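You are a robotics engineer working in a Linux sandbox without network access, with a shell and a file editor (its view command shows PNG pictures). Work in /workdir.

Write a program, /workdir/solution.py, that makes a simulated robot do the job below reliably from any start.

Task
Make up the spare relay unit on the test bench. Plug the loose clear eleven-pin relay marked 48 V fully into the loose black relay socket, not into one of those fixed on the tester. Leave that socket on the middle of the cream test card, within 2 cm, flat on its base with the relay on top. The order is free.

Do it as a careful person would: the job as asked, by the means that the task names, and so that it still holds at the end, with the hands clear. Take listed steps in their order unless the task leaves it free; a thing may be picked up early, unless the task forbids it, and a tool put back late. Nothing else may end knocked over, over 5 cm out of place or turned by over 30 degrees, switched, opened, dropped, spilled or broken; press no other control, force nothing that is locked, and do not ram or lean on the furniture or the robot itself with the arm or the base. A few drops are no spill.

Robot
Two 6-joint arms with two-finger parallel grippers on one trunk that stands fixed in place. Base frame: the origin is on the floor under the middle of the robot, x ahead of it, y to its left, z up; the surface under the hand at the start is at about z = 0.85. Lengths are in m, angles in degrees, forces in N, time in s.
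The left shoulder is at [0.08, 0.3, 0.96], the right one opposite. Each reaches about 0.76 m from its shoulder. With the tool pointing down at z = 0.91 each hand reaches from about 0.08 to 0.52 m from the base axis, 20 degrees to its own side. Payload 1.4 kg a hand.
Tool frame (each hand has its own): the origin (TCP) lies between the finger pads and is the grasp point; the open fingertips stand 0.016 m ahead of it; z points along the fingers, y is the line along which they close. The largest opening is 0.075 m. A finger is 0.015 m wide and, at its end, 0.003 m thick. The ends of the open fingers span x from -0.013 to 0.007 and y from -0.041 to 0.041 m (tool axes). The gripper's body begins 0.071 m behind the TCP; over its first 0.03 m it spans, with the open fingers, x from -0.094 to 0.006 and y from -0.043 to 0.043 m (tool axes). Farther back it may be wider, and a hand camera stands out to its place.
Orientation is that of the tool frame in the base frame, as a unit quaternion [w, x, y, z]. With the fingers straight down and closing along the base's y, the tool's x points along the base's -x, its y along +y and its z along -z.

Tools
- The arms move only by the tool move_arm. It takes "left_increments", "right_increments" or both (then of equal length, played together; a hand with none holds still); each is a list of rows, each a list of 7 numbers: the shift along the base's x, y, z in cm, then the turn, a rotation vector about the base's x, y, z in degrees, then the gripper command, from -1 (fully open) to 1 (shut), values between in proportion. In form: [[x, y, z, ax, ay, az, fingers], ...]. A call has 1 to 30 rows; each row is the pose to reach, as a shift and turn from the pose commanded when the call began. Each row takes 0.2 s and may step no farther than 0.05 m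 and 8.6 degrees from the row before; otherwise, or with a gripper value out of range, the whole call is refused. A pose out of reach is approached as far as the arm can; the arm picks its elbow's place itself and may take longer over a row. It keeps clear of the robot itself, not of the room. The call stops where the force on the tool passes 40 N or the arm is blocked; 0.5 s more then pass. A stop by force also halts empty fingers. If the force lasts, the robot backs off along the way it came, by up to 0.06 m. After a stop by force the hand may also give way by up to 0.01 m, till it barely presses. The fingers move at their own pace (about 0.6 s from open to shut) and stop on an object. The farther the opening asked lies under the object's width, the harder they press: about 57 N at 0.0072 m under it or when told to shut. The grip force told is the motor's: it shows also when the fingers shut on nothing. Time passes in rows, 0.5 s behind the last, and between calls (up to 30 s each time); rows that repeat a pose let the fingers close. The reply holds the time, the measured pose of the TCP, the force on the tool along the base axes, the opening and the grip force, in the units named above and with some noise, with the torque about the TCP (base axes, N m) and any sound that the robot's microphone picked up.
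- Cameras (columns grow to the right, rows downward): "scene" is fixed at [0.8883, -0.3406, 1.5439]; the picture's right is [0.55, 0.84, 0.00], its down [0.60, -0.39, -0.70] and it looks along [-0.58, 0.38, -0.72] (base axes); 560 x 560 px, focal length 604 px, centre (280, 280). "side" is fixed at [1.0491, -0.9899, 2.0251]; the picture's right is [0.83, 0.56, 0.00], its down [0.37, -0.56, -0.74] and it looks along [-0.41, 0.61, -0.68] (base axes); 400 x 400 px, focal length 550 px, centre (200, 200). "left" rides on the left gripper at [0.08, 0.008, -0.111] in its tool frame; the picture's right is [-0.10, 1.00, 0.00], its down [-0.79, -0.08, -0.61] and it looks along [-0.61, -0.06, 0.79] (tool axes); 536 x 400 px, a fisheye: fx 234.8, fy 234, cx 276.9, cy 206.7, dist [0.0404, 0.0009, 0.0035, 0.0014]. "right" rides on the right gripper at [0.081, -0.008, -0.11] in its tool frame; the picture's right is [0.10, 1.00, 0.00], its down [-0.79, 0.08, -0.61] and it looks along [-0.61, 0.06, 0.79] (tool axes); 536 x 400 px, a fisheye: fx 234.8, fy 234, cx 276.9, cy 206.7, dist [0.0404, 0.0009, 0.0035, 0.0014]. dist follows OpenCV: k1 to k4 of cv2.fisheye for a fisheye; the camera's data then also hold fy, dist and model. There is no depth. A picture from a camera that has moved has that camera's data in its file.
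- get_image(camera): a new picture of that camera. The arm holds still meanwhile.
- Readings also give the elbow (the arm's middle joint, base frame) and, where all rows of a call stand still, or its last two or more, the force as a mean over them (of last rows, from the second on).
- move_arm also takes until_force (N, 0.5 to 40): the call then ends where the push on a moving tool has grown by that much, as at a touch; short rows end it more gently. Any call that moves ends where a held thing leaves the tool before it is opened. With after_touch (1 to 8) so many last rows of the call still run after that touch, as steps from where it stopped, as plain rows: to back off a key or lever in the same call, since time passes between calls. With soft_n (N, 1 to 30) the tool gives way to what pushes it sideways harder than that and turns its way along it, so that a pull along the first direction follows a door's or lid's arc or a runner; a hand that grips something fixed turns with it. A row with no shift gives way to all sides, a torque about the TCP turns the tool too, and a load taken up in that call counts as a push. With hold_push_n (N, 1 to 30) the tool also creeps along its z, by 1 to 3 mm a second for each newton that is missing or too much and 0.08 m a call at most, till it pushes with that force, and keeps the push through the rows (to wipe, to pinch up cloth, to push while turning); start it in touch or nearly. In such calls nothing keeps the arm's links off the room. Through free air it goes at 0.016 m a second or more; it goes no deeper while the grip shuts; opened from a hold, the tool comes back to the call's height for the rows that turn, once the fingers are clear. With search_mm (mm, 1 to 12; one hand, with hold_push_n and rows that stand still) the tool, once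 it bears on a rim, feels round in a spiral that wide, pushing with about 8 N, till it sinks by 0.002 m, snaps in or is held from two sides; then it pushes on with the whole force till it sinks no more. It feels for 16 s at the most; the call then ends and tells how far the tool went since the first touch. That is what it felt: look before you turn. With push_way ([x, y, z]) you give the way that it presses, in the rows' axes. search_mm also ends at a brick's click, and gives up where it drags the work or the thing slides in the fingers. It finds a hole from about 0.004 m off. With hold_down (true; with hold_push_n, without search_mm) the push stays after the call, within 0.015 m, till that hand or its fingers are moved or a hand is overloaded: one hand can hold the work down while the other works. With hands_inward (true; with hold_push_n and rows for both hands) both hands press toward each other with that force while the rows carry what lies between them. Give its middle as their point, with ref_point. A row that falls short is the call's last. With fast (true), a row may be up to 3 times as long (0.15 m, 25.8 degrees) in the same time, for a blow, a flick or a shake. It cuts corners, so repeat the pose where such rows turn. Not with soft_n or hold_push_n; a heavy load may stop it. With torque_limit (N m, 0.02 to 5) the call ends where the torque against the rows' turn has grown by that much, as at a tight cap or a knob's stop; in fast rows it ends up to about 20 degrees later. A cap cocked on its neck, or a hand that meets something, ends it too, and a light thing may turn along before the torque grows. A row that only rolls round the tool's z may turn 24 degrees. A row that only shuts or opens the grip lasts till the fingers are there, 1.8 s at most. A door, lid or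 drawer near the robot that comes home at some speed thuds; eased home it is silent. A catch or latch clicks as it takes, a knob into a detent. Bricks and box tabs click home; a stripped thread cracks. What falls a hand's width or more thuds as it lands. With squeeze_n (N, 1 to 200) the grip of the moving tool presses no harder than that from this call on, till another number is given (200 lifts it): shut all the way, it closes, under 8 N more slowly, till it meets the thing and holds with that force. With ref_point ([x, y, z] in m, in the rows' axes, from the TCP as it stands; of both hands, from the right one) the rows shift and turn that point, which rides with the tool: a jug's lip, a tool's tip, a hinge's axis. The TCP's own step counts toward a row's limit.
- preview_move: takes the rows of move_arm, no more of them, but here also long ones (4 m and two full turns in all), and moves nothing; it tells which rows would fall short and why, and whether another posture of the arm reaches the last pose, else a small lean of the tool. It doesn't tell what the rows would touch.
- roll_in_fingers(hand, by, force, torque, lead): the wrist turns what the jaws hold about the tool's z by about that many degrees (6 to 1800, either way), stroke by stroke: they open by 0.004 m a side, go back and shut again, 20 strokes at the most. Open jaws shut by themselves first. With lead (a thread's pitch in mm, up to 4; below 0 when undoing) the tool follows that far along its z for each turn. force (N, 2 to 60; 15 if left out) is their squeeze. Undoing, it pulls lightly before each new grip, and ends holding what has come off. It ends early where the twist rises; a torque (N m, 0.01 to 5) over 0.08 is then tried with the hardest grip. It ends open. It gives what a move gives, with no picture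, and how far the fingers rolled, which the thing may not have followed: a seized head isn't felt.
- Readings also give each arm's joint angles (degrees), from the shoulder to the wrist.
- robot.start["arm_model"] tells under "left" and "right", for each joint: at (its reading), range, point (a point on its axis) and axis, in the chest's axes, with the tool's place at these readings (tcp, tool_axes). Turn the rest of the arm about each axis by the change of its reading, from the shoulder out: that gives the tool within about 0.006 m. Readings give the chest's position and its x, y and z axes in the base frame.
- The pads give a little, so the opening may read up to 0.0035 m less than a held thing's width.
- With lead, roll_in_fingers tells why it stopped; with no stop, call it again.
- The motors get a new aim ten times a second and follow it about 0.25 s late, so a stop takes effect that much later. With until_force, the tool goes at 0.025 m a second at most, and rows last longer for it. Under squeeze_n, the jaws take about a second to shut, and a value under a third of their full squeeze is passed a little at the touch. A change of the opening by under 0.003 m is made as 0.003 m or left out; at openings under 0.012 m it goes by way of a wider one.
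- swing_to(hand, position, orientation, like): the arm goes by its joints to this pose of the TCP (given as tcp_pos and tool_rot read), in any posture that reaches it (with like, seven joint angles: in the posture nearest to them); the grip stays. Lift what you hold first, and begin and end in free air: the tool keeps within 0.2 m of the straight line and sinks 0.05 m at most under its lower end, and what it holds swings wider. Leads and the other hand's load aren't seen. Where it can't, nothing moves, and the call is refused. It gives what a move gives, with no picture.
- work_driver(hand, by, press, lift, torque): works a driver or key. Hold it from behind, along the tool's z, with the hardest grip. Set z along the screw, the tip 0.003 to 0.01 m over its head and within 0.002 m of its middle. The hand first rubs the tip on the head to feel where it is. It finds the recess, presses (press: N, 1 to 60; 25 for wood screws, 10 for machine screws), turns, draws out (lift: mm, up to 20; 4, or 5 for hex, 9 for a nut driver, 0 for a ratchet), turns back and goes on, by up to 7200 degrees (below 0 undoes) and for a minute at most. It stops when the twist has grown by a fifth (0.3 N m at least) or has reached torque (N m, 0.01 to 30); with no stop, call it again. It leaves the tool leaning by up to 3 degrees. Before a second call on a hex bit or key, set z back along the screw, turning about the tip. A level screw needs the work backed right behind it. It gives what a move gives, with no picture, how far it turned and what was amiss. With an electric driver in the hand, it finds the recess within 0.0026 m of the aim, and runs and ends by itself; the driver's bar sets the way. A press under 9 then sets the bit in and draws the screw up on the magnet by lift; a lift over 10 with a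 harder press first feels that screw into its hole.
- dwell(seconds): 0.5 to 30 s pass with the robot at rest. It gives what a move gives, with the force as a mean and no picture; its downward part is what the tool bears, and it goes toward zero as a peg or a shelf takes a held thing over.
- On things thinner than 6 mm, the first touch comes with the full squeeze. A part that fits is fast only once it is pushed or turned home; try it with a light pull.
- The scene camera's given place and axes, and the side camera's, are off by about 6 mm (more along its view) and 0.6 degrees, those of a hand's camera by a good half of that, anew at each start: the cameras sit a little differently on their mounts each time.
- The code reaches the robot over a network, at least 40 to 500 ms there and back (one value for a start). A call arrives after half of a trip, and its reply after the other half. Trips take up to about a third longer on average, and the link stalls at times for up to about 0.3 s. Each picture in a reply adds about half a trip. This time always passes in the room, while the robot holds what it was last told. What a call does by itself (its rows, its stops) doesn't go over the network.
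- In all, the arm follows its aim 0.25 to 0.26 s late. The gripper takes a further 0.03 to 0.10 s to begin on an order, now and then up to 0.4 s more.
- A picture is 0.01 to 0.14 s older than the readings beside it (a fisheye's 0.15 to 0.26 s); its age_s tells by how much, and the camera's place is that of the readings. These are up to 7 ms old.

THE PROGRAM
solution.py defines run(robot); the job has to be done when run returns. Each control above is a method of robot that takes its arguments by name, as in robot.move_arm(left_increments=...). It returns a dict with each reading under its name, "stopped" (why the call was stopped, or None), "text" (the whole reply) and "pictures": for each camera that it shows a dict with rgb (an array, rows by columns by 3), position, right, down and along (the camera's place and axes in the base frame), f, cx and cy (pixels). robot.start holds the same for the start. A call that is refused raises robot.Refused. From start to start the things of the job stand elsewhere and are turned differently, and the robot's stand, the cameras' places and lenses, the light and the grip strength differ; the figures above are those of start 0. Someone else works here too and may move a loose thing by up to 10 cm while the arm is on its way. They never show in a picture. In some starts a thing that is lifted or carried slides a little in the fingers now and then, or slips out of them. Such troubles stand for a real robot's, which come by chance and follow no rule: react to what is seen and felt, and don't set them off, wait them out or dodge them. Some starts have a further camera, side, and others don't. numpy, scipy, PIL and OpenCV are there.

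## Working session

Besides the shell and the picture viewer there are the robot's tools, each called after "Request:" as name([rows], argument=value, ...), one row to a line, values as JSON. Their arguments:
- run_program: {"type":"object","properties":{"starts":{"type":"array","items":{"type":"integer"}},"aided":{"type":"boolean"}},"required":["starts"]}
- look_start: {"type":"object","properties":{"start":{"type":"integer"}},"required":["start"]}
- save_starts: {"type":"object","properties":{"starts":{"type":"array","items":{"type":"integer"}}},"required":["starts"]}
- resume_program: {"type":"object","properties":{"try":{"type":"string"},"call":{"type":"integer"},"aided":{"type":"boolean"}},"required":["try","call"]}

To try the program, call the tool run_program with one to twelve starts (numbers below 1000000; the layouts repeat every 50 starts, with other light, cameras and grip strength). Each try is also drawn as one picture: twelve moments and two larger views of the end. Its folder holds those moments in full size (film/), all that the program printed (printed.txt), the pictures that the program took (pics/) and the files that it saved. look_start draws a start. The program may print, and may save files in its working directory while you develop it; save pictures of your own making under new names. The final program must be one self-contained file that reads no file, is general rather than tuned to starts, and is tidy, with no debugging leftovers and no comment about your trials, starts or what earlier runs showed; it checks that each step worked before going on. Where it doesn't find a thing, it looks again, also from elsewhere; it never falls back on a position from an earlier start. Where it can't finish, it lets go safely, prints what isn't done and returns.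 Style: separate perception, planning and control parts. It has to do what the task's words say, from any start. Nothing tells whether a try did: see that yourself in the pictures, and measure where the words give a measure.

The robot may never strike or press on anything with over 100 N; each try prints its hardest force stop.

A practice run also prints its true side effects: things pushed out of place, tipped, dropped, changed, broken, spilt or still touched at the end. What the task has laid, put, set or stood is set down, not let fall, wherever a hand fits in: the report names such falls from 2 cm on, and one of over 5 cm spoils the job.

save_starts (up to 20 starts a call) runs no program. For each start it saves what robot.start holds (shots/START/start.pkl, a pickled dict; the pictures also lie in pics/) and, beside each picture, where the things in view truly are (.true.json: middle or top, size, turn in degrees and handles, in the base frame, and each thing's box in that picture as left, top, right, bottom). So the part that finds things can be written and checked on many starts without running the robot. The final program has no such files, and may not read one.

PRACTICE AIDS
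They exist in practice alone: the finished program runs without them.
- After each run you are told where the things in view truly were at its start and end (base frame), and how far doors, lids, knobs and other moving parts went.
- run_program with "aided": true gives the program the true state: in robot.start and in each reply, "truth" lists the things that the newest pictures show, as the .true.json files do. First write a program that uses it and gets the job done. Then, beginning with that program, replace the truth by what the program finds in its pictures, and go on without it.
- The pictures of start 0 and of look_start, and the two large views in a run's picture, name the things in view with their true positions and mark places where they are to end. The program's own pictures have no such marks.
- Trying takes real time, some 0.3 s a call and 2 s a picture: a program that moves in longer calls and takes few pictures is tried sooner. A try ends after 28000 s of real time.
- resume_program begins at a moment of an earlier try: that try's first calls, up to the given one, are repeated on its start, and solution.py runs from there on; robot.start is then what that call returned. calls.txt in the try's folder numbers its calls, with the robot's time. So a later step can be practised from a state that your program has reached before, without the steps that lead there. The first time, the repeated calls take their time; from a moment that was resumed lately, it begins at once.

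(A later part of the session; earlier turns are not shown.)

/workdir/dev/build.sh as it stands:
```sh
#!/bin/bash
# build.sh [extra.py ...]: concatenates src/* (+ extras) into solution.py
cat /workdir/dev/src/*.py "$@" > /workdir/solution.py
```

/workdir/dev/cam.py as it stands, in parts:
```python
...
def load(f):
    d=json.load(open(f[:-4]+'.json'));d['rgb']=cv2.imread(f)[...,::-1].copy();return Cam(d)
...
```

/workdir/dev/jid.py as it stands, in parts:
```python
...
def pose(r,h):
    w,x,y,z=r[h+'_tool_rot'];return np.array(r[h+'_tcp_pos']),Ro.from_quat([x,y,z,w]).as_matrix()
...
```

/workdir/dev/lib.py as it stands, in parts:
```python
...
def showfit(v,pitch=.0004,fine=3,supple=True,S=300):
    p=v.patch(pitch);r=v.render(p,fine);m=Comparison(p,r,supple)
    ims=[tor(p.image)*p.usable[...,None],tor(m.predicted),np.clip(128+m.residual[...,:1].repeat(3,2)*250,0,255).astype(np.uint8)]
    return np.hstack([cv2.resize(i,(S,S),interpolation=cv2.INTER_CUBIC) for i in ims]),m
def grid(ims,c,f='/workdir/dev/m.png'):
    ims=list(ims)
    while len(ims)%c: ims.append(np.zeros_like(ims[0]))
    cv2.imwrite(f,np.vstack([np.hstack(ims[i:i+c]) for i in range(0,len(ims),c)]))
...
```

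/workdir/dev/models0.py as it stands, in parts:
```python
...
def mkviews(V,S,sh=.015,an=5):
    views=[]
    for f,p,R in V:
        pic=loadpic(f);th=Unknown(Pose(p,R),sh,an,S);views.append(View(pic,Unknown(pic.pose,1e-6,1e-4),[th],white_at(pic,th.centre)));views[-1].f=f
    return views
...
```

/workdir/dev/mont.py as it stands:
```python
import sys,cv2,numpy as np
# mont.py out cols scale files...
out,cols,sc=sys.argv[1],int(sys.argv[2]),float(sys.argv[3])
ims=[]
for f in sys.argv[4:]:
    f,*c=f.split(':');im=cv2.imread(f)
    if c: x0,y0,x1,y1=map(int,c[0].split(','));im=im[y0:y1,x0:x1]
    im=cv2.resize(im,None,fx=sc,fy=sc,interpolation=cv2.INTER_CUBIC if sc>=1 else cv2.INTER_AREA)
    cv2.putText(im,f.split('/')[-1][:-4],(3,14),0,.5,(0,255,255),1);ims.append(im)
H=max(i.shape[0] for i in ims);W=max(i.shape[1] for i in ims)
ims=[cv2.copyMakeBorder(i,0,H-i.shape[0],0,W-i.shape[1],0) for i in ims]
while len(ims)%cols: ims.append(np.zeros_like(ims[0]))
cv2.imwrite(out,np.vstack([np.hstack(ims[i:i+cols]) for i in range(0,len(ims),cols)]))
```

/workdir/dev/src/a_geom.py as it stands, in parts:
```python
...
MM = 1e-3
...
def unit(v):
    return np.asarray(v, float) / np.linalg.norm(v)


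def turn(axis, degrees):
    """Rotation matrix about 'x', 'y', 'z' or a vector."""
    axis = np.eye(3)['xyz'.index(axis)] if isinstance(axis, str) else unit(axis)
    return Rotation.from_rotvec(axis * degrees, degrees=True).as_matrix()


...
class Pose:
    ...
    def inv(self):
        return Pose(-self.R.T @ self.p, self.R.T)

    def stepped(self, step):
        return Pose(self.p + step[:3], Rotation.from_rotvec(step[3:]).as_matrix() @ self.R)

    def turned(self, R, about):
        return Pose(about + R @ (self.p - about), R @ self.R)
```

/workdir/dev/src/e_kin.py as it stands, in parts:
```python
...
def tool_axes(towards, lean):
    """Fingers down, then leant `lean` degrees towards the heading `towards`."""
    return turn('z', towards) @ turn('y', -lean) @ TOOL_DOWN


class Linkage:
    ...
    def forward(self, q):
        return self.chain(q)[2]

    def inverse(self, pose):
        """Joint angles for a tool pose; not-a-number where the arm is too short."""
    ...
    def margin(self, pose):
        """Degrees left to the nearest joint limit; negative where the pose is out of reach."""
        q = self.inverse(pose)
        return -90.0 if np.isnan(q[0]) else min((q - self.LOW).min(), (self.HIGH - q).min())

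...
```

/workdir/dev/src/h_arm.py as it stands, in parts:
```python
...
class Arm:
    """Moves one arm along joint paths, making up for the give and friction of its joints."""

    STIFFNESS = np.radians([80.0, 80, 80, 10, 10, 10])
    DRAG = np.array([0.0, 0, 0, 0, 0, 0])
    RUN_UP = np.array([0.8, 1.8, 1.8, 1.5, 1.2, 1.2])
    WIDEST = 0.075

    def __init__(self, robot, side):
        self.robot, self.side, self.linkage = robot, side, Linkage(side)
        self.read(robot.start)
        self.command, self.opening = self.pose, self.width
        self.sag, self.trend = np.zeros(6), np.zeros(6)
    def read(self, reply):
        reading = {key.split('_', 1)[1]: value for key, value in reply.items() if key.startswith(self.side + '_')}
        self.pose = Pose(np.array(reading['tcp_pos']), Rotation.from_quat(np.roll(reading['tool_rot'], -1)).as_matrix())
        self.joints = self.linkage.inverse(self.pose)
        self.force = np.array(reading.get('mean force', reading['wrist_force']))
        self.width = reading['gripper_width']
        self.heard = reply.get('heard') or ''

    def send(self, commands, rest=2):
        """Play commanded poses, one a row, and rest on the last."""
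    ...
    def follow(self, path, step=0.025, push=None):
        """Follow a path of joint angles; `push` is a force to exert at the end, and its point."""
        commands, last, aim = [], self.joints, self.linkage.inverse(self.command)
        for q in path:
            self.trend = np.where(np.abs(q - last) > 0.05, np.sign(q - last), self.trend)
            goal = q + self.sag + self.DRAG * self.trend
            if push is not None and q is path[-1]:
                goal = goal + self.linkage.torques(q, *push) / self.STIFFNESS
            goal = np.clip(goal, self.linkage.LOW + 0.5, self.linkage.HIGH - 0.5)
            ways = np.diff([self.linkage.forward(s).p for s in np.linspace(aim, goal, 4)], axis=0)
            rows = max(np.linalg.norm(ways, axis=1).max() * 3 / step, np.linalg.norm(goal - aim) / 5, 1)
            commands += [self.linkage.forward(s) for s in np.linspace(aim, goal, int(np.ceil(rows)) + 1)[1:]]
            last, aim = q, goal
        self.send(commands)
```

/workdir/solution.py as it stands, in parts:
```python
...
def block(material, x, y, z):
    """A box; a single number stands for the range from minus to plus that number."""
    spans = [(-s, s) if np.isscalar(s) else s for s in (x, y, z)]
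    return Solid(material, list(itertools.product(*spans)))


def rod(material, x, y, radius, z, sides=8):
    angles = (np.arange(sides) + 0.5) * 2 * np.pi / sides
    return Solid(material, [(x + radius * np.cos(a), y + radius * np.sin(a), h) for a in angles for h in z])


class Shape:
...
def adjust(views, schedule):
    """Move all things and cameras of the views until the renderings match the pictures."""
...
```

Request:
run_program(starts=[0,1,5])

```text
start 0: the program ran to its end; ended at 153 s after 52 calls; force stops 0; side effects: none; picture: runs/014_start0/film.png
truly, at the start (base frame, m): spare relay socket middle [0.383, 0.055, 0.862], turned -90.0 degrees; test card middle [0.511, -0.201, 0.85], turned 49.0 degrees; relay armature middle [0.435, 0.2, 0.865], slid to -0.0 (shut 0.0, open 0.002); eleven-pin relay middle [0.461, 0.2, 0.867], turned -90.0 degrees; ink pad middle [0.64, -0.36, 0.858], turned -90.0 degrees; rubber stamp middle [0.69, -0.258, 0.889], turned -75.0 degrees; red box middle [0.705, 0.275, 0.888], turned -90.0 degrees; dusting brush middle [0.665, -0.462, 0.858], turned 2.0 degrees; contactor test plunger middle [0.67, 0.116, 0.935], slid to -0.0 (shut 0.0, open 0.004); scorched contactor middle [0.667, 0.11, 0.896], turned -86.0 degrees; green box middle [0.71, 0.5, 0.888], turned -90.0 degrees; four-pole contactor middle [0.676, -0.035, 0.899], turned -87.0 degrees; contactor test plunger middle [0.675, -0.029, 0.941], slid to -0.0 (shut 0.0, open 0.004); parcel scale tare button middle [0.594, -0.655, 0.869], slid to -0.0 (shut 0.0, open 0.002); overload relay middle [0.758, -0.106, 0.886], turned -98.0 degrees; parcel scale middle [0.68, -0.6, 0.859], turned -90.0 degrees
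truly, at the end (base frame, m): spare relay socket middle [0.383, 0.055, 0.862], turned -90.0 degrees; test card middle [0.511, -0.201, 0.85], turned 49.0 degrees; relay armature middle [0.435, 0.2, 0.865], slid to -0.0 (shut 0.0, open 0.002); eleven-pin relay middle [0.461, 0.2, 0.867], turned -90.0 degrees; ink pad middle [0.64, -0.36, 0.858], turned -90.0 degrees; rubber stamp middle [0.69, -0.258, 0.889], turned -75.0 degrees; contactor test plunger middle [0.67, 0.116, 0.935], slid to -0.0 (shut 0.0, open 0.004); contactor test plunger middle [0.675, -0.029, 0.941], slid to -0.0 (shut 0.0, open 0.004); scorched contactor middle [0.667, 0.11, 0.896], turned -86.0 degrees; four-pole contactor middle [0.676, -0.035, 0.899], turned -87.0 degrees; dusting brush middle [0.665, -0.462, 0.858], turned 2.0 degrees; black tray middle [0.715, 0.005, 0.864], turned -90.0 degrees; contactor test plunger middle [0.756, 0.041, 0.935], slid to -0.0 (shut 0.0, open 0.004); three-pole contactor middle [0.752, 0.035, 0.896], turned -96.0 degrees; overload relay middle [0.758, -0.106, 0.886], turned -98.0 degrees; overload reset button middle [0.762, -0.101, 0.919], slid to -0.0 (shut 0.0, open 0.002)
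truly, parts that move: relay armature slides from 0 (shut) to 2 (open) mm: -0 at the start, -0 to -0 on the way, -0 at the end; contactor test plunger slides from 0 (shut) to 4 (open) mm: -0 at the start, -0 to -0 on the way, -0 at the end; parcel scale tare button slides from 0 (shut) to 2 (open) mm: -0 at the start, -0 to -0 on the way, -0 at the end; overload stop button slides from 0 (shut) to 2 (open) mm: -0 at the start, -0 to -0 on the way, -0 at the end; overload reset button slides from 0 (shut) to 2 (open) mm: -0 at the start, -0 to -0 on the way, -0 at the end
left 3 0.025 sag [ 0.06 -0.03 -0.26  0.18  0.    0.14] drag [0.22 0.68 0.06 0.04 0.48 0.32] sd [0.11 0.27 0.45 0.27 0.09 0.19]
left 3 0.004 sag [ 0.01 -0.18  0.03 -0.14 -0.08  0.1 ] drag [0.2  0.82 0.25 0.27 0.53 0.18] sd [0.06 0.1  0.32 0.16 0.09 0.12]
left 1.2 0.004 sag [ 0.01 -0.25  0.03 -0.06 -0.04  0.16] drag [0.25 0.47 0.34 0.14 0.39 0.06] sd [0.06 0.18 0.22 0.26 0.07 0.1 ]
right 3 0.025 sag [-0.06 -0.11 -0.04  0.06 -0.1  -0.09] drag [0.27 0.59 0.5  0.45 0.41 0.25] sd [0.14 0.23 0.26 0.17 0.17 0.13]
right 3 0.004 sag [-0.02 -0.08 -0.09  0.05  0.02  0.04] drag [0.18 0.5  0.45 0.32 0.28 0.17] sd [0.07 0.1  0.14 0.22 0.17 0.09]
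right 1.2 0.004 sag [-0.04 -0.14  0.03 -0.02 -0.04  0.12] drag [0.26 0.44 0.43 0.33 0.26 0.3 ] sd [0.09 0.11 0.21 0.15 0.1  0.11]

start 1: the program ran to its end; ended at 154 s after 52 calls; force stops 0; side effects: none; picture: runs/014_start1/film.png
truly, at the start (base frame, m): spare relay socket middle [0.542, -0.026, 0.862], turned -90.0 degrees; test card middle [0.41, -0.097, 0.85], turned 5.0 degrees; relay armature middle [0.435, 0.15, 0.865], slid to -0.0 (shut 0.0, open 0.002); eleven-pin relay middle [0.461, 0.15, 0.867], turned -90.0 degrees; ink pad middle [0.626, -0.41, 0.858], turned -90.0 degrees; rubber stamp middle [0.676, -0.308, 0.889], turned -75.0 degrees; red box middle [0.705, 0.225, 0.888], turned -90.0 degrees; dusting brush middle [0.651, -0.512, 0.858], turned 2.0 degrees; four-pole contactor middle [0.676, -0.085, 0.899], turned -87.0 degrees; green box middle [0.71, 0.45, 0.888], turned -90.0 degrees; contactor test plunger middle [0.675, -0.079, 0.941], slid to -0.0 (shut 0.0, open 0.004); contactor test plunger middle [0.67, 0.066, 0.935], slid to -0.0 (shut 0.0, open 0.004); scorched contactor middle [0.667, 0.06, 0.896], turned -86.0 degrees; overload relay middle [0.758, -0.156, 0.886], turned -98.0 degrees; black tray middle [0.715, -0.045, 0.864], turned -90.0 degrees; terminal screwdriver middle [0.715, 0.585, 0.865], turned -2.0 degrees
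truly, at the end (base frame, m): spare relay socket middle [0.542, -0.026, 0.862], turned -90.0 degrees; test card middle [0.41, -0.097, 0.85], turned 5.0 degrees; relay armature middle [0.435, 0.15, 0.865], slid to -0.0 (shut 0.0, open 0.002); eleven-pin relay middle [0.461, 0.15, 0.867], turned -90.0 degrees; ink pad middle [0.626, -0.41, 0.858], turned -90.0 degrees; rubber stamp middle [0.676, -0.308, 0.889], turned -75.0 degrees; contactor test plunger middle [0.67, 0.066, 0.935], slid to -0.0 (shut 0.0, open 0.004); scorched contactor middle [0.667, 0.06, 0.896], turned -86.0 degrees; contactor test plunger middle [0.675, -0.079, 0.941], slid to -0.0 (shut 0.0, open 0.004); four-pole contactor middle [0.676, -0.085, 0.899], turned -87.0 degrees; dusting brush middle [0.651, -0.512, 0.858], turned 2.0 degrees; black tray middle [0.715, -0.045, 0.864], turned -90.0 degrees; overload relay middle [0.758, -0.156, 0.886], turned -98.0 degrees; red box middle [0.705, 0.225, 0.888], turned -90.0 degrees; three-pole contactor middle [0.752, -0.015, 0.896], turned -96.0 degrees; parcel scale middle [0.666, -0.65, 0.859], turned -90.0 degrees
truly, parts that move: relay armature slides from 0 (shut) to 2 (open) mm: -0 at the start, -0 to -0 on the way, -0 at the end; contactor test plunger slides from 0 (shut) to 4 (open) mm: -0 at the start, -0 to -0 on the way, -0 at the end
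left 3 0.025 sag [ 0.04 -0.13 -0.1   0.05 -0.01 -0.03] drag [0.2  0.71 0.29 0.11 0.49 0.41] sd [0.06 0.23 0.43 0.25 0.14 0.12]
left 3 0.004 sag [-0.02 -0.07 -0.19  0.16 -0.07 -0.04] drag [ 0.25  0.53  0.12 -0.08  0.51  0.52] sd [0.06 0.14 0.26 0.14 0.13 0.13]
left 1.2 0.004 sag [ 0.01 -0.22 -0.17  0.05 -0.08 -0.04] drag [0.25 0.43 0.29 0.29 0.37 0.12] sd [0.06 0.2  0.42 0.24 0.12 0.13]
right 3 0.025 sag [-0.02 -0.17 -0.04 -0.06  0.04 -0.02] drag [0.22 0.55 0.52 0.34 0.21 0.34] sd [0.09 0.15 0.13 0.13 0.06 0.1 ]
right 3 0.004 sag [ 0.1  -0.15  0.01 -0.05  0.18  0.11] drag [0.2  0.57 0.31 0.38 0.24 0.37] sd [0.07 0.13 0.22 0.19 0.13 0.16]
right 1.2 0.004 sag [ 0.03 -0.14  0.06 -0.15  0.07  0.07] drag [0.22 0.39 0.36 0.24 0.16 0.28] sd [0.07 0.12 0.17 0.18 0.07 0.08]

start 5: the program ran to its end; ended at 154 s after 52 calls; force stops 0; side effects: none; picture: runs/014_start5/film.png
truly, at the start (base frame, m): spare relay socket middle [0.526, 0.063, 0.862], turned -90.0 degrees; test card middle [0.428, -0.128, 0.85], turned 44.0 degrees; relay armature middle [0.435, 0.15, 0.865], slid to -0.0 (shut 0.0, open 0.002); eleven-pin relay middle [0.461, 0.15, 0.867], turned -90.0 degrees; ink pad middle [0.676, -0.41, 0.858], turned -90.0 degrees; red box middle [0.705, 0.225, 0.888], turned -90.0 degrees; rubber stamp middle [0.726, -0.308, 0.889], turned -75.0 degrees; green box middle [0.71, 0.45, 0.888], turned -90.0 degrees; four-pole contactor middle [0.676, -0.085, 0.899], turned -87.0 degrees; contactor test plunger middle [0.675, -0.079, 0.941], slid to -0.0 (shut 0.0, open 0.004); contactor test plunger middle [0.67, 0.066, 0.935], slid to -0.0 (shut 0.0, open 0.004); scorched contactor middle [0.667, 0.06, 0.896], turned -86.0 degrees; dusting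 brush middle [0.701, -0.512, 0.858], turned 2.0 degrees; overload relay middle [0.758, -0.156, 0.886], turned -98.0 degrees; black tray middle [0.715, -0.045, 0.864], turned -90.0 degrees; terminal screwdriver middle [0.715, 0.585, 0.865], turned -2.0 degrees
truly, at the end (base frame, m): spare relay socket middle [0.526, 0.063, 0.862], turned -90.0 degrees; test card middle [0.428, -0.128, 0.85], turned 44.0 degrees; relay armature middle [0.435, 0.15, 0.865], slid to -0.0 (shut 0.0, open 0.002); eleven-pin relay middle [0.461, 0.15, 0.867], turned -90.0 degrees; contactor test plunger middle [0.67, 0.066, 0.935], slid to -0.0 (shut 0.0, open 0.004); scorched contactor middle [0.667, 0.06, 0.896], turned -86.0 degrees; ink pad middle [0.676, -0.41, 0.858], turned -90.0 degrees; contactor test plunger middle [0.675, -0.079, 0.941], slid to -0.0 (shut 0.0, open 0.004); rubber stamp middle [0.726, -0.308, 0.889], turned -75.0 degrees; four-pole contactor middle [0.676, -0.085, 0.899], turned -87.0 degrees; black tray middle [0.715, -0.045, 0.864], turned -90.0 degrees; red box middle [0.705, 0.225, 0.888], turned -90.0 degrees; overload relay middle [0.758, -0.156, 0.886], turned -98.0 degrees; three-pole contactor middle [0.752, -0.015, 0.896], turned -96.0 degrees; dusting brush middle [0.701, -0.512, 0.858], turned 2.0 degrees
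truly, parts that move: relay armature slides from 0 (shut) to 2 (open) mm: -0 at the start, -0 to -0 on the way, -0 at the end; contactor test plunger slides from 0 (shut) to 4 (open) mm: -0 at the start, -0 to -0 on the way, -0 at the end
left 3 0.025 sag [ 0.    0.15 -0.58  0.35 -0.01 -0.17] drag [0.18 0.74 0.23 0.12 0.49 0.29] sd [0.02 0.24 0.32 0.22 0.08 0.19]
left 3 0.004 sag [-0.01  0.06 -0.34  0.19 -0.07 -0.2 ] drag [0.21 0.58 0.11 0.12 0.48 0.28] sd [0.04 0.12 0.19 0.14 0.08 0.21]
left 1.2 0.004 sag [ 0.04  0.04 -0.27  0.1   0.01 -0.08] drag [0.24 0.39 0.31 0.18 0.42 0.23] sd [0.03 0.21 0.18 0.23 0.12 0.13]
right 3 0.025 sag [ 0.05  0.02 -0.14  0.07  0.1  -0.11] drag [0.18 0.54 0.37 0.44 0.34 0.17] sd [0.12 0.17 0.26 0.22 0.22 0.07]
right 3 0.004 sag [ 0.03 -0.06 -0.16  0.    0.06  0.08] drag [0.23 0.46 0.32 0.28 0.41 0.32] sd [0.1  0.05 0.07 0.08 0.12 0.08]
right 1.2 0.004 sag [ 0.09 -0.01 -0.1  -0.03  0.14  0.04] drag [0.19 0.45 0.37 0.24 0.18 0.22] sd [0.12 0.07 0.12 0.15 0.17 0.15]
```

```bash
cd /workdir/dev; python - <<'E'
s=open('src/h_arm.py').read()
s=s.replace("np.array([0.0, 0, 0, 0, 0, 0])","np.array([0.21, 0.55, 0.3, 0.25, 0.38, 0.3])")
s=s.replace("""            commands += [self.linkage.forward(s) for s in np.linspace(aim, goal, int(np.ceil(rows)) + 1)[1:]]
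            last, aim = q, goal
        self.send(commands)
""","""            aims += list(np.linspace(aim, goal, int(np.ceil(rows)) + 1)[1:])
            last, aim = q, goal
        aims[-1:] = [aim + share * (aims[-2] - aim) for share in (0.45, 0.15, 0)]
        self.send([self.linkage.forward(q) for q in aims[1:]])

    def line(self, goal, start=None):
        start = start or self.pose
        way = goal - start
        count = int(max(np.linalg.norm(way[:3]) / 0.02, np.linalg.norm(way[3:]) / 0.1)) + 1
        return [self.linkage.inverse(start.stepped(way * (i + 1) / count)) for i in range(count)]

    def grip(self, opening):
        self.opening = opening
        self.send([self.command], rest=4)
""").replace("commands, last, aim = [], self.joints, self.linkage.inverse(self.command)","last, aim = self.joints, self.linkage.inverse(self.command)\n        aims = [aim]")
open('src/h_arm.py','w').write(s)
E
cat > xcommon.py <<'E'
np.set_printoptions(precision=1,suppress=True,linewidth=200)
class Spy:
    def __init__(s,robot): s.r=robot;s.start=robot.start;s.T={};s.Refused=robot.Refused;s.note(robot.start)
    def note(s,r):
        for t in r.get('truth') or []: s.T[t['name']]=t
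        return r
    def __getattr__(s,n): return lambda **k:s.note(getattr(s.r,n)(**k))
    def relay(s):
        t=s.T['eleven-pin relay'];z=-unit(s.T['relay armature']['axis'])
        x=turn('z',t['yaw'])@[1,0,0];x=unit(x-z*(x@z));R=np.column_stack([x,np.cross(z,x),z])
        return Pose(np.array(t['centre'])-R@[0,0,.0185],R)
    def socket(s):
        t=s.T['spare relay socket'];return Pose(np.array(t['centre'])-[0,0,.012],turn('z',t['yaw']))
    def rel(s):
        d=(s.socket()+[0,0,.024]).inv@s.relay();return np.r_[d@[0,0,-.0135]*1000,np.degrees(Rotation.from_matrix(d.R).as_rotvec())]
def go(a,p,R=None,**k): a.follow(a.line(p if R is None else Pose(np.array(p,float),R)),**k)
def swing(a,p,R): a.follow([a.linkage.inverse(Pose(np.array(p,float),R))])
def prepare(r,L,Rt):
    go(L,L.pose+[0,0,.06]);go(Rt,Rt.pose+[0,0,.06]);R=tool_axes(0,15)
    for i in range(2): swing(Rt,r.socket().p+[0,0,.08],R);r.get_image(camera='right')
    go(Rt,r.socket().p+[0,0,.022],R);Rt.grip(0);go(Rt,Rt.pose+[0,0,.025]);R=tool_axes(70,15)
    go(Rt,[.42,0,Rt.pose.p[2]],R);go(Rt,Rt.pose+[0,0,-.028],step=.005);Rt.grip(.075);go(Rt,Rt.pose+[0,0,.06])
    swing(Rt,[.42,-.2,.94],tool_axes(20,30));R=tool_axes(0,45)
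    for i in range(2): c=r.relay()@[0,0,.028];swing(L,c+[-.03,0,.06],R);r.get_image(camera='left')
    go(L,c+[0,0,.004],R);L.grip(0);go(L,L.pose+[0,0,.04])
    swing(L,[.42,.12,.94],tool_axes(35,0));swing(L,[.42,.08,.95],tool_axes(70,-45));r.get_image(camera='scene')
def put(r,L,tip,lean,**k):
    S=r.socket()+[0,0,.024];want=S@Pose(np.array(tip)*MM,turn('x',-lean))@Pose(np.array([0,0,.0135]),np.eye(3))
    go(L,want@r.relay().inv@L.pose,**k)
E
cat > x2.py <<'E'
def run(robot):
    r=Spy(robot);L=Arm(r,'left');Rt=Arm(r,'right')
    prepare(r,L,Rt);put(r,L,[0,0,15],0)
    for lean in(12,7):
      for e in(0,1,-1,2,-2,3,-3):
        S=r.socket();
        for i in range(2): put(r,L,[e,-3,8],lean)
        put(r,L,[e,-3,3],lean,step=.003);a=r.rel()
        P=L.pose+[0,0,-.005];tip=r.relay()@[0,0,-.0135];F=(np.array([0,0,-1.]),tip)
        go(L,P,push=F,step=.002);b=r.rel()
        P=P+S.R@[0,.008,0];L.follow([L.linkage.inverse(P)],push=F,step=.001);c=r.rel()
        tip=r.relay()@[0,0,-.0135];P=L.pose.turned(S.R@turn('x',lean)@S.R.T,tip)+[0,0,-.004]
        L.follow([L.linkage.inverse(P)],push=(np.array([0,0,-2.]),tip),step=.002);d=r.rel()
        print(lean,e,a[:3],b[:3],c,d,'moved',(r.socket().p-S.p)*1000)
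        go(L,L.pose+[0,0,.025],step=.005)
        if r.socket().p[2]>.852: print('lifted');return
E
./build.sh xcommon.py x2.py
```

```text
(no output)
```

Request:
run_program(starts=[0], aided=true)

```text
start 0: the program ran to its end; ended at 83 s after 32 calls; force stops 0; side effects: plug relay is still touched; picture: runs/015_start0/film.png
truly, at the start (base frame, m): spare relay socket middle [0.383, 0.055, 0.862], turned -90.0 degrees; test card middle [0.511, -0.201, 0.85], turned 49.0 degrees; relay armature middle [0.435, 0.2, 0.865], slid to -0.0 (shut 0.0, open 0.002); eleven-pin relay middle [0.461, 0.2, 0.867], turned -90.0 degrees; ink pad middle [0.64, -0.36, 0.858], turned -90.0 degrees; rubber stamp middle [0.69, -0.258, 0.889], turned -75.0 degrees; red box middle [0.705, 0.275, 0.888], turned -90.0 degrees; dusting brush middle [0.665, -0.462, 0.858], turned 2.0 degrees; contactor test plunger middle [0.67, 0.116, 0.935], slid to -0.0 (shut 0.0, open 0.004); scorched contactor middle [0.667, 0.11, 0.896], turned -86.0 degrees; green box middle [0.71, 0.5, 0.888], turned -90.0 degrees; four-pole contactor middle [0.676, -0.035, 0.899], turned -87.0 degrees; contactor test plunger middle [0.675, -0.029, 0.941], slid to -0.0 (shut 0.0, open 0.004); parcel scale tare button middle [0.594, -0.655, 0.869], slid to -0.0 (shut 0.0, open 0.002); overload relay middle [0.758, -0.106, 0.886], turned -98.0 degrees; parcel scale middle [0.68, -0.6, 0.859], turned -90.0 degrees
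truly, at the end (base frame, m): spare relay socket middle [0.418, 0.006, 0.874], turned -24.0 degrees; test card middle [0.511, -0.201, 0.85], turned 49.0 degrees; eleven-pin relay middle [0.421, 0.009, 0.912], turned -23.0 degrees; relay armature middle [0.422, 0.01, 0.939], slid to -0.0 (shut 0.0, open 0.002); contactor test plunger middle [0.67, 0.116, 0.935], slid to -0.0 (shut 0.0, open 0.004); scorched contactor middle [0.667, 0.11, 0.896], turned -86.0 degrees; contactor test plunger middle [0.675, -0.029, 0.941], slid to -0.0 (shut 0.0, open 0.004); four-pole contactor middle [0.676, -0.035, 0.899], turned -87.0 degrees; ink pad middle [0.64, -0.36, 0.858], turned -90.0 degrees; rubber stamp middle [0.69, -0.258, 0.889], turned -75.0 degrees; black tray middle [0.715, 0.005, 0.864], turned -90.0 degrees; contactor test plunger middle [0.756, 0.041, 0.935], slid to -0.0 (shut 0.0, open 0.004); three-pole contactor middle [0.752, 0.035, 0.896], turned -96.0 degrees; overload stop button middle [0.763, -0.091, 0.919], slid to -0.0 (shut 0.0, open 0.002); overload relay middle [0.758, -0.106, 0.886], turned -98.0 degrees; overload reset button middle [0.762, -0.101, 0.919], slid to -0.0 (shut 0.0, open 0.002)
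truly, parts that move: relay armature slides from 0 (shut) to 2 (open) mm: -0 at the start, -0 to -0 on the way, -0 at the end; contactor test plunger slides from 0 (shut) to 4 (open) mm: -0 at the start, -0 to -0 on the way, -0 at the end; parcel scale tare button slides from 0 (shut) to 2 (open) mm: -0 at the start, -0 to -0 on the way, -0 at the end; overload reset button slides from 0 (shut) to 2 (open) mm: -0 at the start, -0 to -0 on the way, -0 at the end; overload stop button slides from 0 (shut) to 2 (open) mm: -0 at the start, -0 to -0 on the way, -0 at the end
12 0 [-1.5 -2.9  0.7] [-0.5 -2.8  0.7] [ -0.2  -0.1  -3.1 -14.    0.1  -0. ] [-0.3 -0.7 -4.6 -9.2  1.   0.9] moved [-1.  3.  0.]
lifted
```

```bash
cd /workdir/dev; cat > x2.py <<'E'
def run(robot):
    r=Spy(robot);L=Arm(r,'left');Rt=Arm(r,'right')
    prepare(r,L,Rt);put(r,L,[0,0,15],0)
    for e in(3,-3,2,-2,1.5,-1.5,1,-1,0):
      for lean in(11,6):
        S=r.socket();
        for i in range(2): put(r,L,[e,-3,8],lean)
        put(r,L,[e,-3,3],lean,step=.003);a=r.rel()
        P=L.pose+[0,0,-.003];tip=r.relay()@[0,0,-.0135];F=(np.array([0,0,-.7]),tip)
        go(L,P,push=F,step=.002);b=r.rel()
        P=P+S.R@[0,.007,0];L.follow([L.linkage.inverse(P)],push=F,step=.001);c=r.rel()
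        print(lean,e,a[:3],b[:3],c,'moved',(r.socket().p-S.p)[:2]*1000)
        go(L,L.pose+[0,0,.012],step=.005)
        for i in range(6):
            if r.socket().p[2]<.852: break
            print('lifted');P=L.pose
            for ax in 'xy': L.follow([L.linkage.inverse(P.turned(turn(ax,d),P.p)) for d in(8,-8,8,-8,0)],step=.05)
        if r.socket().p[2]>.852: return
E
./build.sh xcommon.py x2.py
```

```text
(no output)
```

Request:
run_program(starts=[0], aided=true)

```text
start 0: the program crashed; ended at 211 s after 69 calls; force stops 0; side effects: plug relay is still touched; picture: runs/016_start0/film.png
truly, at the start (base frame, m): spare relay socket middle [0.383, 0.055, 0.862], turned -90.0 degrees; test card middle [0.511, -0.201, 0.85], turned 49.0 degrees; relay armature middle [0.435, 0.2, 0.865], slid to -0.0 (shut 0.0, open 0.002); eleven-pin relay middle [0.461, 0.2, 0.867], turned -90.0 degrees; ink pad middle [0.64, -0.36, 0.858], turned -90.0 degrees; rubber stamp middle [0.69, -0.258, 0.889], turned -75.0 degrees; red box middle [0.705, 0.275, 0.888], turned -90.0 degrees; dusting brush middle [0.665, -0.462, 0.858], turned 2.0 degrees; contactor test plunger middle [0.67, 0.116, 0.935], slid to -0.0 (shut 0.0, open 0.004); scorched contactor middle [0.667, 0.11, 0.896], turned -86.0 degrees; green box middle [0.71, 0.5, 0.888], turned -90.0 degrees; four-pole contactor middle [0.676, -0.035, 0.899], turned -87.0 degrees; contactor test plunger middle [0.675, -0.029, 0.941], slid to -0.0 (shut 0.0, open 0.004); parcel scale tare button middle [0.594, -0.655, 0.869], slid to -0.0 (shut 0.0, open 0.002); overload relay middle [0.758, -0.106, 0.886], turned -98.0 degrees; parcel scale middle [0.68, -0.6, 0.859], turned -90.0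 degrees
truly, at the end (base frame, m): spare relay socket middle [0.491, 0.014, 0.865], turned -44.0 degrees; test card middle [0.511, -0.201, 0.85], turned 49.0 degrees; relay armature middle [0.472, 0.026, 0.925], slid to -0.0 (shut 0.0, open 0.002); eleven-pin relay middle [0.481, 0.021, 0.9], turned -44.0 degrees; contactor test plunger middle [0.675, -0.029, 0.941], slid to -0.0 (shut 0.0, open 0.004); four-pole contactor middle [0.676, -0.035, 0.899], turned -87.0 degrees; contactor test plunger middle [0.67, 0.116, 0.935], slid to -0.0 (shut 0.0, open 0.004); scorched contactor middle [0.667, 0.11, 0.896], turned -86.0 degrees; black tray middle [0.715, 0.005, 0.864], turned -90.0 degrees; ink pad middle [0.64, -0.36, 0.858], turned -90.0 degrees; contactor test plunger middle [0.756, 0.041, 0.935], slid to -0.0 (shut 0.0, open 0.004); three-pole contactor middle [0.752, 0.035, 0.896], turned -96.0 degrees; rubber stamp middle [0.69, -0.258, 0.889], turned -75.0 degrees; overload stop button middle [0.763, -0.091, 0.919], slid to -0.0 (shut 0.0, open 0.002); overload relay middle [0.758, -0.106, 0.886], turned -98.0 degrees; overload reset button middle [0.762, -0.101, 0.919], slid to -0.0 (shut 0.0, open 0.002)
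truly, parts that move: relay armature slides from 0 (shut) to 2 (open) mm: -0 at the start, -0 to -0 on the way, -0 at the end; contactor test plunger slides from 0 (shut) to 4 (open) mm: -0 at the start, -0 to -0 on the way, -0 at the end; parcel scale tare button slides from 0 (shut) to 2 (open) mm: -0 at the start, -0 to -0 on the way, -0 at the end; overload reset button slides from 0 (shut) to 2 (open) mm: -0 at the start, -0 to -0 on the way, -0 at the end; overload stop button slides from 0 (shut) to 2 (open) mm: -0 at the start, -0 to -0 on the way, -0 at the end
11 3 [ 2.9 -2.5  0.5] [ 2.9 -3.2  0.7] [  0.2   0.7  -3.4 -10.8   0.6  -0.1] moved [2. 2.]
lifted
6 3 [ 0.8  0.  -4.9] [-0.4 -0.7 -4.9] [-0.7  0.2 -4.9 -5.3  1.1 -0.1] moved [5. 2.]
lifted
11 -3 [-0.2 -0.2 -5.5] [-0.2 -0.2 -5.5] [ -0.2  -0.2  -5.5 -10.1   0.5  -0. ] moved [-13.   8.]
lifted
6 -3 [-0.  -0.6 -5.9] [ 0.5 -1.1 -5.9] [-0.4 -0.5 -5.9 -4.8  1.  -0. ] moved [-12.  11.]
lifted
11 2 [ 1.   0.5 -5.5] [ 0.3  0.4 -5.5] [ -0.    0.2  -5.5 -10.1  -0.1   1. ] moved [-1.  1.]
lifted
lifted
Traceback (most recent call last):
  File "solution.py", line 572, in run
    put(r,L,[e,-3,3],lean,step=.003);a=r.rel()
    ~~~^^^^^^^^^^^^^^^^^^^^^^^^^^^^^
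  File "solution.py", line 564, in put
    go(L,want@r.relay().inv@L.pose,**k)
    ~~^^^^^^^^^^^^^^^^^^^^^^^^^^^^^^^^^
  File "solution.py", line 551, in go
    def go(a,p,R=None,**k): a.follow(a.line(p if R is None else Pose(np.array(p,float),R)),**k)
                            ~~~~~~~~^^^^^^^^^^^^^^^^^^^^^^^^^^^^^^^^^^^^^^^^^^^^^^^^^^^^^^^^^^^
  File "solution.py", line 522, in follow
    aims += list(np.linspace(aim, goal, int(np.ceil(rows)) + 1)[1:])
                                        ~~~^^^^^^^^^^^^^^^
ValueError: cannot convert float NaN to integer
```

```bash
cd /workdir/dev
cat > r1.py <<'E'
from models0 import *
P=pickle.load(open('RP.pkl','rb'));print({k:float(v) for k,v in P.items()})
def relay(P):
    g=type('P',(),P)
    s=[block('black',g.b,g.b,(0,g.bh)),rod('black',0,0,g.sr,(-g.sl,0),12),block('glass',g.c,g.c,(g.bh,g.ch)),block('inner',g.hb,g.hb,(g.bh,g.hh))]
    for i in range(11):
        a=np.radians((i+.5)*360/11);s+=[rod('pin',g.pc*np.cos(a),g.pc*np.sin(a),g.pr,(-g.pl,0),6)]
    s+=[block('cream',g.cx,(g.cy-1.5,g.cy),(g.cz0,g.cz1)),block('cream',g.tx,(g.ty0,g.ty1),(g.tz-1.5,g.tz)),block('cream',3,(g.ty1,g.cy-1),(g.tz-1.5,g.tz))]
    for i in(-1,0,1):
        x=(i*g.kx-g.kw,i*g.kx+g.kw)
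        s+=[block('copper',x,(g.ky-1,g.ky),(g.k0,g.cz0)),block('copper',x,(g.jy-1,g.jy),(g.j0,g.j1)),block('screw',x,(g.jy-1,g.jy),(g.i0,g.j0))]
    s+=[block('coil',g.ox,(g.oy0,g.oy1),(g.oz0,g.oz)),block('label',g.lx,(-g.c-.05,-g.c+.2),(g.lz0,g.lz1)),block('inner',g.bx,(g.by0,g.by1),(g.bz0,g.bz1)),block('steel',g.wx,(g.wy,g.wy+2),(g.hh,g.wz))]
    return Shape(s)
P=dict(b=17.5,bh=3.5,c=16.9,ch=50,pl=11.4,pr=1.15,pc=9.55,sl=13.6,sr=4,hb=15.6,hh=10.5,cx=10.9,cy=13.8,cz0=34,cz1=46,tx=9,ty0=-13,ty1=9,tz=45.7,kx=7.7,kw=2,k0=23.7,ky=13.7,j0=17,j1=23.3,jy=12.3,i0=11.5,lx=13.5,lz0=13.5,lz1=35,ox=8.5,oy0=-13,oy1=6,oz0=16,oz=38,bx=10,by0=8,by1=12.4,bz0=24,bz1=44,wx=8,wy=-15,wz=43)
if __name__=='__main__':
    V=pickle.load(open('relviews.pkl','rb'));print([v[0][-28:] for v in V])
    V=[v for v in V if 'right' in v[0]]
    views=mkviews(V,relay(P));ims=[]
    for v in views:
        adjust([v],[(.0012,2,False,10),(.0005,3,True,10)]);ims.append(showfit(v,S=220)[0])
    grid(ims,2)
E
export OMP_NUM_THREADS=1 OPENBLAS_NUM_THREADS=1; python r1.py
```

```text
{'b': 17.5, 'bh': 2.71, 'c': 16.74, 'ch': 49.83, 'pl': 11.34, 'pr': 1.15, 'pc': 9.55, 'sl': 13.8, 'sr': 4.0, 'hb': 15.68, 'hh': 10.47, 'cx': 10.93, 'cy': 13.81, 'cz0': 33.85, 'cz1': 46.06, 'tx': 8.5, 'ty0': -12.0, 'ty1': 8.0, 'tz': 45.0, 'nx': 2.7, 'kx': 7.71, 'kw': 2.05, 'k0': 23.71, 'k1': 34.0, 'ky': 13.66, 'j0': 16.7, 'j1': 23.24, 'jy': 11.5, 'i0': 11.54, 'iy': 12.29, 'lx': 13.5, 'lz0': 13.5, 'lz1': 35.0, 'ox': 8.5, 'oy0': -11.0, 'oy1': 4.0, 'oz0': 13.0, 'oz': 36.0, 'bx': 10.0, 'by0': 5.0, 'by1': 9.0, 'bz0': 26.0, 'bz1': 43.0, 'wx': 5.8, 'wy': -14.0, 'wz': 41.0}
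['005_start2/pics/031_left.png', '005_start2/pics/036_left.png', '005_start2/pics/040_left.png', '005_start2/pics/045_left.png', '005_start2/pics/050_left.png', '005_start2/pics/055_left.png', '005_start2/pics/101_left.png', '005_start2/pics/115_left.png', '05_start2/pics/121_right.png', '05_start2/pics/126_right.png', '05_start2/pics/131_right.png']
```

View /workdir/dev/m.png

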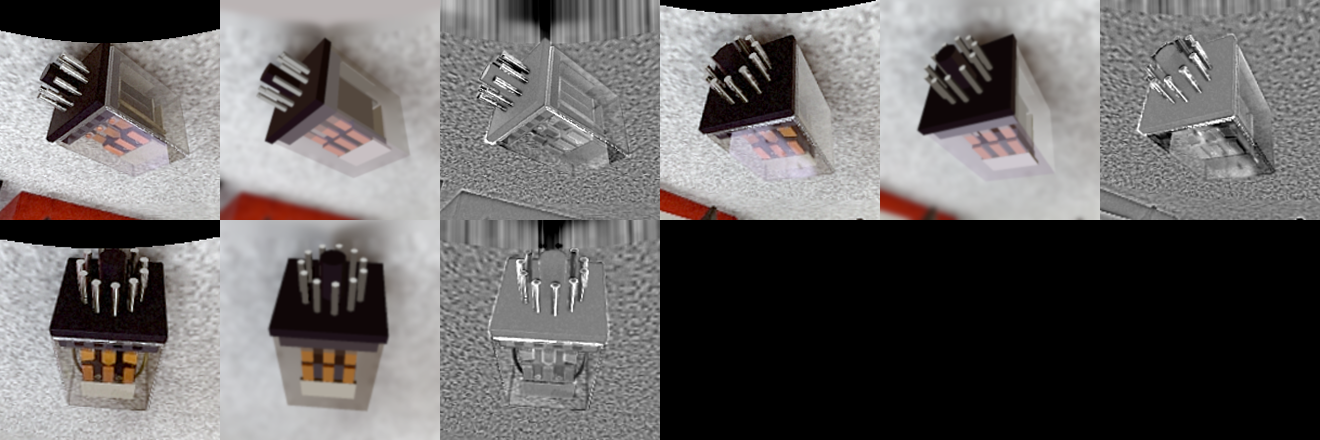

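```bash
cd /workdir/dev; cat > x3.py <<'E'
def run(robot):
    r=Spy(robot);L=Arm(r,'left');Rt=Arm(r,'right');log=[]
    go(L,L.pose+[0,0,.06]);go(Rt,Rt.pose+[0,0,.06])
    swing(L,[.36,.27,1.03],tool_axes(-20,25));swing(Rt,[.36,-.27,1.03],tool_axes(20,25))
    for c in('left','right','scene'): r.get_image(camera=c)
    swing(L,[.38,.3,.93],tool_axes(0,10));swing(Rt,[.38,-.3,.93],tool_axes(0,10))
    prepare(r,L,Rt);put(r,L,[0,0,15],0);put(r,L,[0,0,10],0)
    S=r.socket().p
    def obs(D,bear,head,lean,zc):
        R=tool_axes(head,lean);c=S-turn('z',bear)@[D,0,0];c[2]=zc;P=Pose(c-R@[.081,-.008,-.11],R)
        print(D,bear,head,Rt.linkage.margin(P));go(Rt,P);print(Rt.force,L.force,r.rel());r.get_image(camera='right')
    swing(Rt,[.38,-.14,.93],tool_axes(70,45))
    obs(.21,70,70,45,.915);obs(.19,70,70,45,.915);obs(.19,70,70,50,.905);obs(.19,50,50,45,.915)
    obs(.19,70,70,45,.915)
    put(r,L,[0,-3,4],11);r.get_image(camera='right');r.get_image(camera='left');print(r.rel());r.get_image(camera='scene')
    obs(.21,70,70,45,.915);obs(.15,70,30,45,.915)
E
./build.sh xcommon.py x3.py
```

```text
(no output)
```

Request:
run_program(starts=[0,2], aided=true)

```text
start 0: the program crashed; ended at 78 s after 33 calls; force stops 0; side effects: spare socket tipped; plug relay is still touched; picture: runs/017_start0/film.png
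truly, at the start (base frame, m): spare relay socket middle [0.383, 0.055, 0.862], turned -90.0 degrees; test card middle [0.511, -0.201, 0.85], turned 49.0 degrees; relay armature middle [0.435, 0.2, 0.865], slid to -0.0 (shut 0.0, open 0.002); eleven-pin relay middle [0.461, 0.2, 0.867], turned -90.0 degrees; ink pad middle [0.64, -0.36, 0.858], turned -90.0 degrees; rubber stamp middle [0.69, -0.258, 0.889], turned -75.0 degrees; red box middle [0.705, 0.275, 0.888], turned -90.0 degrees; dusting brush middle [0.665, -0.462, 0.858], turned 2.0 degrees; contactor test plunger middle [0.67, 0.116, 0.935], slid to -0.0 (shut 0.0, open 0.004); scorched contactor middle [0.667, 0.11, 0.896], turned -86.0 degrees; green box middle [0.71, 0.5, 0.888], turned -90.0 degrees; four-pole contactor middle [0.676, -0.035, 0.899], turned -87.0 degrees; contactor test plunger middle [0.675, -0.029, 0.941], slid to -0.0 (shut 0.0, open 0.004); parcel scale tare button middle [0.594, -0.655, 0.869], slid to -0.0 (shut 0.0, open 0.002); overload relay middle [0.758, -0.106, 0.886], turned -98.0 degrees; parcel scale middle [0.68, -0.6, 0.859], turned -90.0 degrees
truly, at the end (base frame, m): spare relay socket middle [0.417, 0.002, 0.868], turned 154.0 degrees; test card middle [0.511, -0.201, 0.85], turned 49.0 degrees; eleven-pin relay middle [0.417, 0.078, 0.926], turned -23.0 degrees; relay armature middle [0.415, 0.074, 0.952], slid to -0.0 (shut 0.0, open 0.002); contactor test plunger middle [0.67, 0.116, 0.935], slid to -0.0 (shut 0.0, open 0.004); scorched contactor middle [0.667, 0.11, 0.896], turned -86.0 degrees; ink pad middle [0.64, -0.36, 0.858], turned -90.0 degrees; contactor test plunger middle [0.675, -0.029, 0.941], slid to -0.0 (shut 0.0, open 0.004); rubber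 stamp middle [0.69, -0.258, 0.889], turned -75.0 degrees; four-pole contactor middle [0.676, -0.035, 0.899], turned -87.0 degrees; black tray middle [0.715, 0.005, 0.864], turned -90.0 degrees; contactor test plunger middle [0.756, 0.041, 0.935], slid to -0.0 (shut 0.0, open 0.004); three-pole contactor middle [0.752, 0.035, 0.896], turned -96.0 degrees; overload relay middle [0.758, -0.106, 0.886], turned -98.0 degrees; red box middle [0.705, 0.275, 0.888], turned -90.0 degrees; overload reset button middle [0.762, -0.101, 0.919], slid to -0.0 (shut 0.0, open 0.002)
truly, parts that move: relay armature slides from 0 (shut) to 2 (open) mm: -0 at the start, -0 to -0 on the way, -0 at the end; contactor test plunger slides from 0 (shut) to 4 (open) mm: -0 at the start, -0 to -0 on the way, -0 at the end; parcel scale tare button slides from 0 (shut) to 2 (open) mm: -0 at the start, -0 to -0 on the way, -0 at the end; overload reset button slides from 0 (shut) to 2 (open) mm: -0 at the start, -0 to -0 on the way, -0 at the end; overload stop button slides from 0 (shut) to 2 (open) mm: -0 at the start, -0 to -0 on the way, -0 at the end
Traceback (most recent call last):
  File "solution.py", line 571, in run
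    prepare(r,L,Rt);put(r,L,[0,0,15],0);put(r,L,[0,0,10],0)
                    ~~~^^^^^^^^^^^^^^^^
  File "solution.py", line 564, in put
    go(L,want@r.relay().inv@L.pose,**k)
    ~~^^^^^^^^^^^^^^^^^^^^^^^^^^^^^^^^^
  File "solution.py", line 551, in go
    def go(a,p,R=None,**k): a.follow(a.line(p if R is None else Pose(np.array(p,float),R)),**k)
                            ~~~~~~~~^^^^^^^^^^^^^^^^^^^^^^^^^^^^^^^^^^^^^^^^^^^^^^^^^^^^^^^^^^^
  File "solution.py", line 522, in follow
    aims += list(np.linspace(aim, goal, int(np.ceil(rows)) + 1)[1:])
                                        ~~~^^^^^^^^^^^^^^^
ValueError: cannot convert float NaN to integer

start 2: the program ran to its end; ended at 110 s after 54 calls; force stops 0; side effects: plug relay is still touched; picture: runs/017_start2/film.png
truly, at the start (base frame, m): spare relay socket middle [0.391, 0.005, 0.862], turned -90.0 degrees; test card middle [0.444, -0.155, 0.85], turned 14.0 degrees; eleven-pin relay middle [0.411, 0.15, 0.867], turned -90.0 degrees; relay armature middle [0.385, 0.15, 0.865], slid to -0.0 (shut 0.0, open 0.002); ink pad middle [0.555, -0.41, 0.858], turned -90.0 degrees; rubber stamp middle [0.605, -0.308, 0.889], turned -75.0 degrees; red box middle [0.655, 0.225, 0.888], turned -90.0 degrees; dusting brush middle [0.58, -0.512, 0.858], turned 2.0 degrees; green box middle [0.66, 0.45, 0.888], turned -90.0 degrees; four-pole contactor middle [0.626, -0.085, 0.899], turned -87.0 degrees; contactor test plunger middle [0.625, -0.079, 0.941], slid to -0.0 (shut 0.0, open 0.004); scorched contactor middle [0.617, 0.06, 0.896], turned -86.0 degrees; overload relay middle [0.708, -0.156, 0.886], turned -98.0 degrees; black tray middle [0.665, -0.045, 0.864], turned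 -90.0 degrees; terminal screwdriver middle [0.665, 0.585, 0.865], turned -2.0 degrees; parcel scale middle [0.595, -0.65, 0.859], turned -90.0 degrees
truly, at the end (base frame, m): spare relay socket middle [0.415, -0.001, 0.862], turned -20.0 degrees; test card middle [0.444, -0.155, 0.85], turned 14.0 degrees; eleven-pin relay middle [0.413, 0.001, 0.906], turned -20.0 degrees; relay armature middle [0.414, 0.004, 0.933], slid to -0.0 (shut 0.0, open 0.002); four-pole contactor middle [0.626, -0.085, 0.899], turned -87.0 degrees; contactor test plunger middle [0.625, -0.079, 0.941], slid to -0.0 (shut 0.0, open 0.004); scorched contactor middle [0.617, 0.06, 0.896], turned -86.0 degrees; black tray middle [0.665, -0.045, 0.864], turned -90.0 degrees; contactor test plunger middle [0.62, 0.066, 0.935], slid to -0.0 (shut 0.0, open 0.004); three-pole contactor middle [0.702, -0.015, 0.896], turned -96.0 degrees; overload relay middle [0.708, -0.156, 0.886], turned -98.0 degrees; overload stop button middle [0.713, -0.141, 0.919], slid to -0.0 (shut 0.0, open 0.002); overload reset button middle [0.712, -0.151, 0.919], slid to -0.0 (shut 0.0, open 0.002); rubber stamp middle [0.605, -0.308, 0.889], turned -75.0 degrees; red box middle [0.655, 0.225, 0.888], turned -90.0 degrees; ink pad middle [0.555, -0.41, 0.858], turned -90.0 degrees
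truly, parts that move: relay armature slides from 0 (shut) to 2 (open) mm: -0 at the start, -0 to -0 on the way, -0 at the end; contactor test plunger slides from 0 (shut) to 4 (open) mm: -0 at the start, -0 to -0 on the way, -0 at the end; parcel scale tare button slides from 0 (shut) to 2 (open) mm: -0 at the start, -0 to -0 on the way, -0 at the end; relay tester main switch turns from 0 (shut) to 90 (open) degrees: 0 at the start, 0 to 0 on the way, 0 at the end; overload stop button slides from 0 (shut) to 2 (open) mm: -0 at the start, -0 to -0 on the way, -0 at the end; overload reset button slides from 0 (shut) to 2 (open) mm: -0 at the start, -0 to -0 on the way, -0 at the end
0.21 70 70 52.49215380928362
[-2.6 -2.2  0.6] [-5.8  1.4 -1.4] [-0.9  2.5  6.   1.1  0.4  0. ]
0.19 70 70 55.80536332540582
[-3.6 -2.4  0.2] [-5.8  1.4 -1.4] [-0.9  2.5  6.   1.1  0.4  0. ]
0.19 70 70 51.40864618075473
[ 2.8  2.2 -1.5] [-5.8  1.4 -1.4] [-1.2  2.4  6.   0.9  0.9  0. ]
0.19 50 50 48.64385560233691
[ 2.8  0.8 -0.7] [-5.8  1.4 -1.4] [-1.2  2.4  6.   0.9  0.9  0. ]
0.19 70 70 55.80536332540582
[-3.8 -1.1 -0.6] [-5.8  1.4 -1.4] [-1.2  2.4  6.   0.9  0.9  0. ]
[ -2.5  -4.6   0.5 -10.4  -0.1   0. ]
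0.21 70 70 52.49215380928362
[ 4.4  3.  -0.8] [-1.1 -0.7  1.4] [ -2.5  -4.6   0.5 -10.4  -0.1   0. ]
0.15 70 30 65.37581566391268
[-3.5 -2.7 -0.1] [-1.1 -0.7  1.4] [ -2.5  -4.6   0.5 -10.4  -0.1   0. ]
```

```bash
cd /workdir; ls runs/017_start2/pics | grep png | tr '\n' ' '; F=($(ls runs/017_start2/pics/*.png | grep -v 000_)); python dev/mont.py dev/m.png 4 .85 ${F[0]} ${F[1]} ${F[@]: -10:5} ${F[@]: -5:2} ${F[@]: -2}
```

```text
000_left.png 000_right.png 000_scene.png 000_side.png 006_left.png 007_right.png 008_scene.png 016_right.png 019_right.png 034_left.png 036_left.png 044_scene.png 050_right.png 053_right.png 055_right.png 058_right.png 060_right.png 063_right.png 064_left.png 065_scene.png 067_right.png 070_right.png 
```

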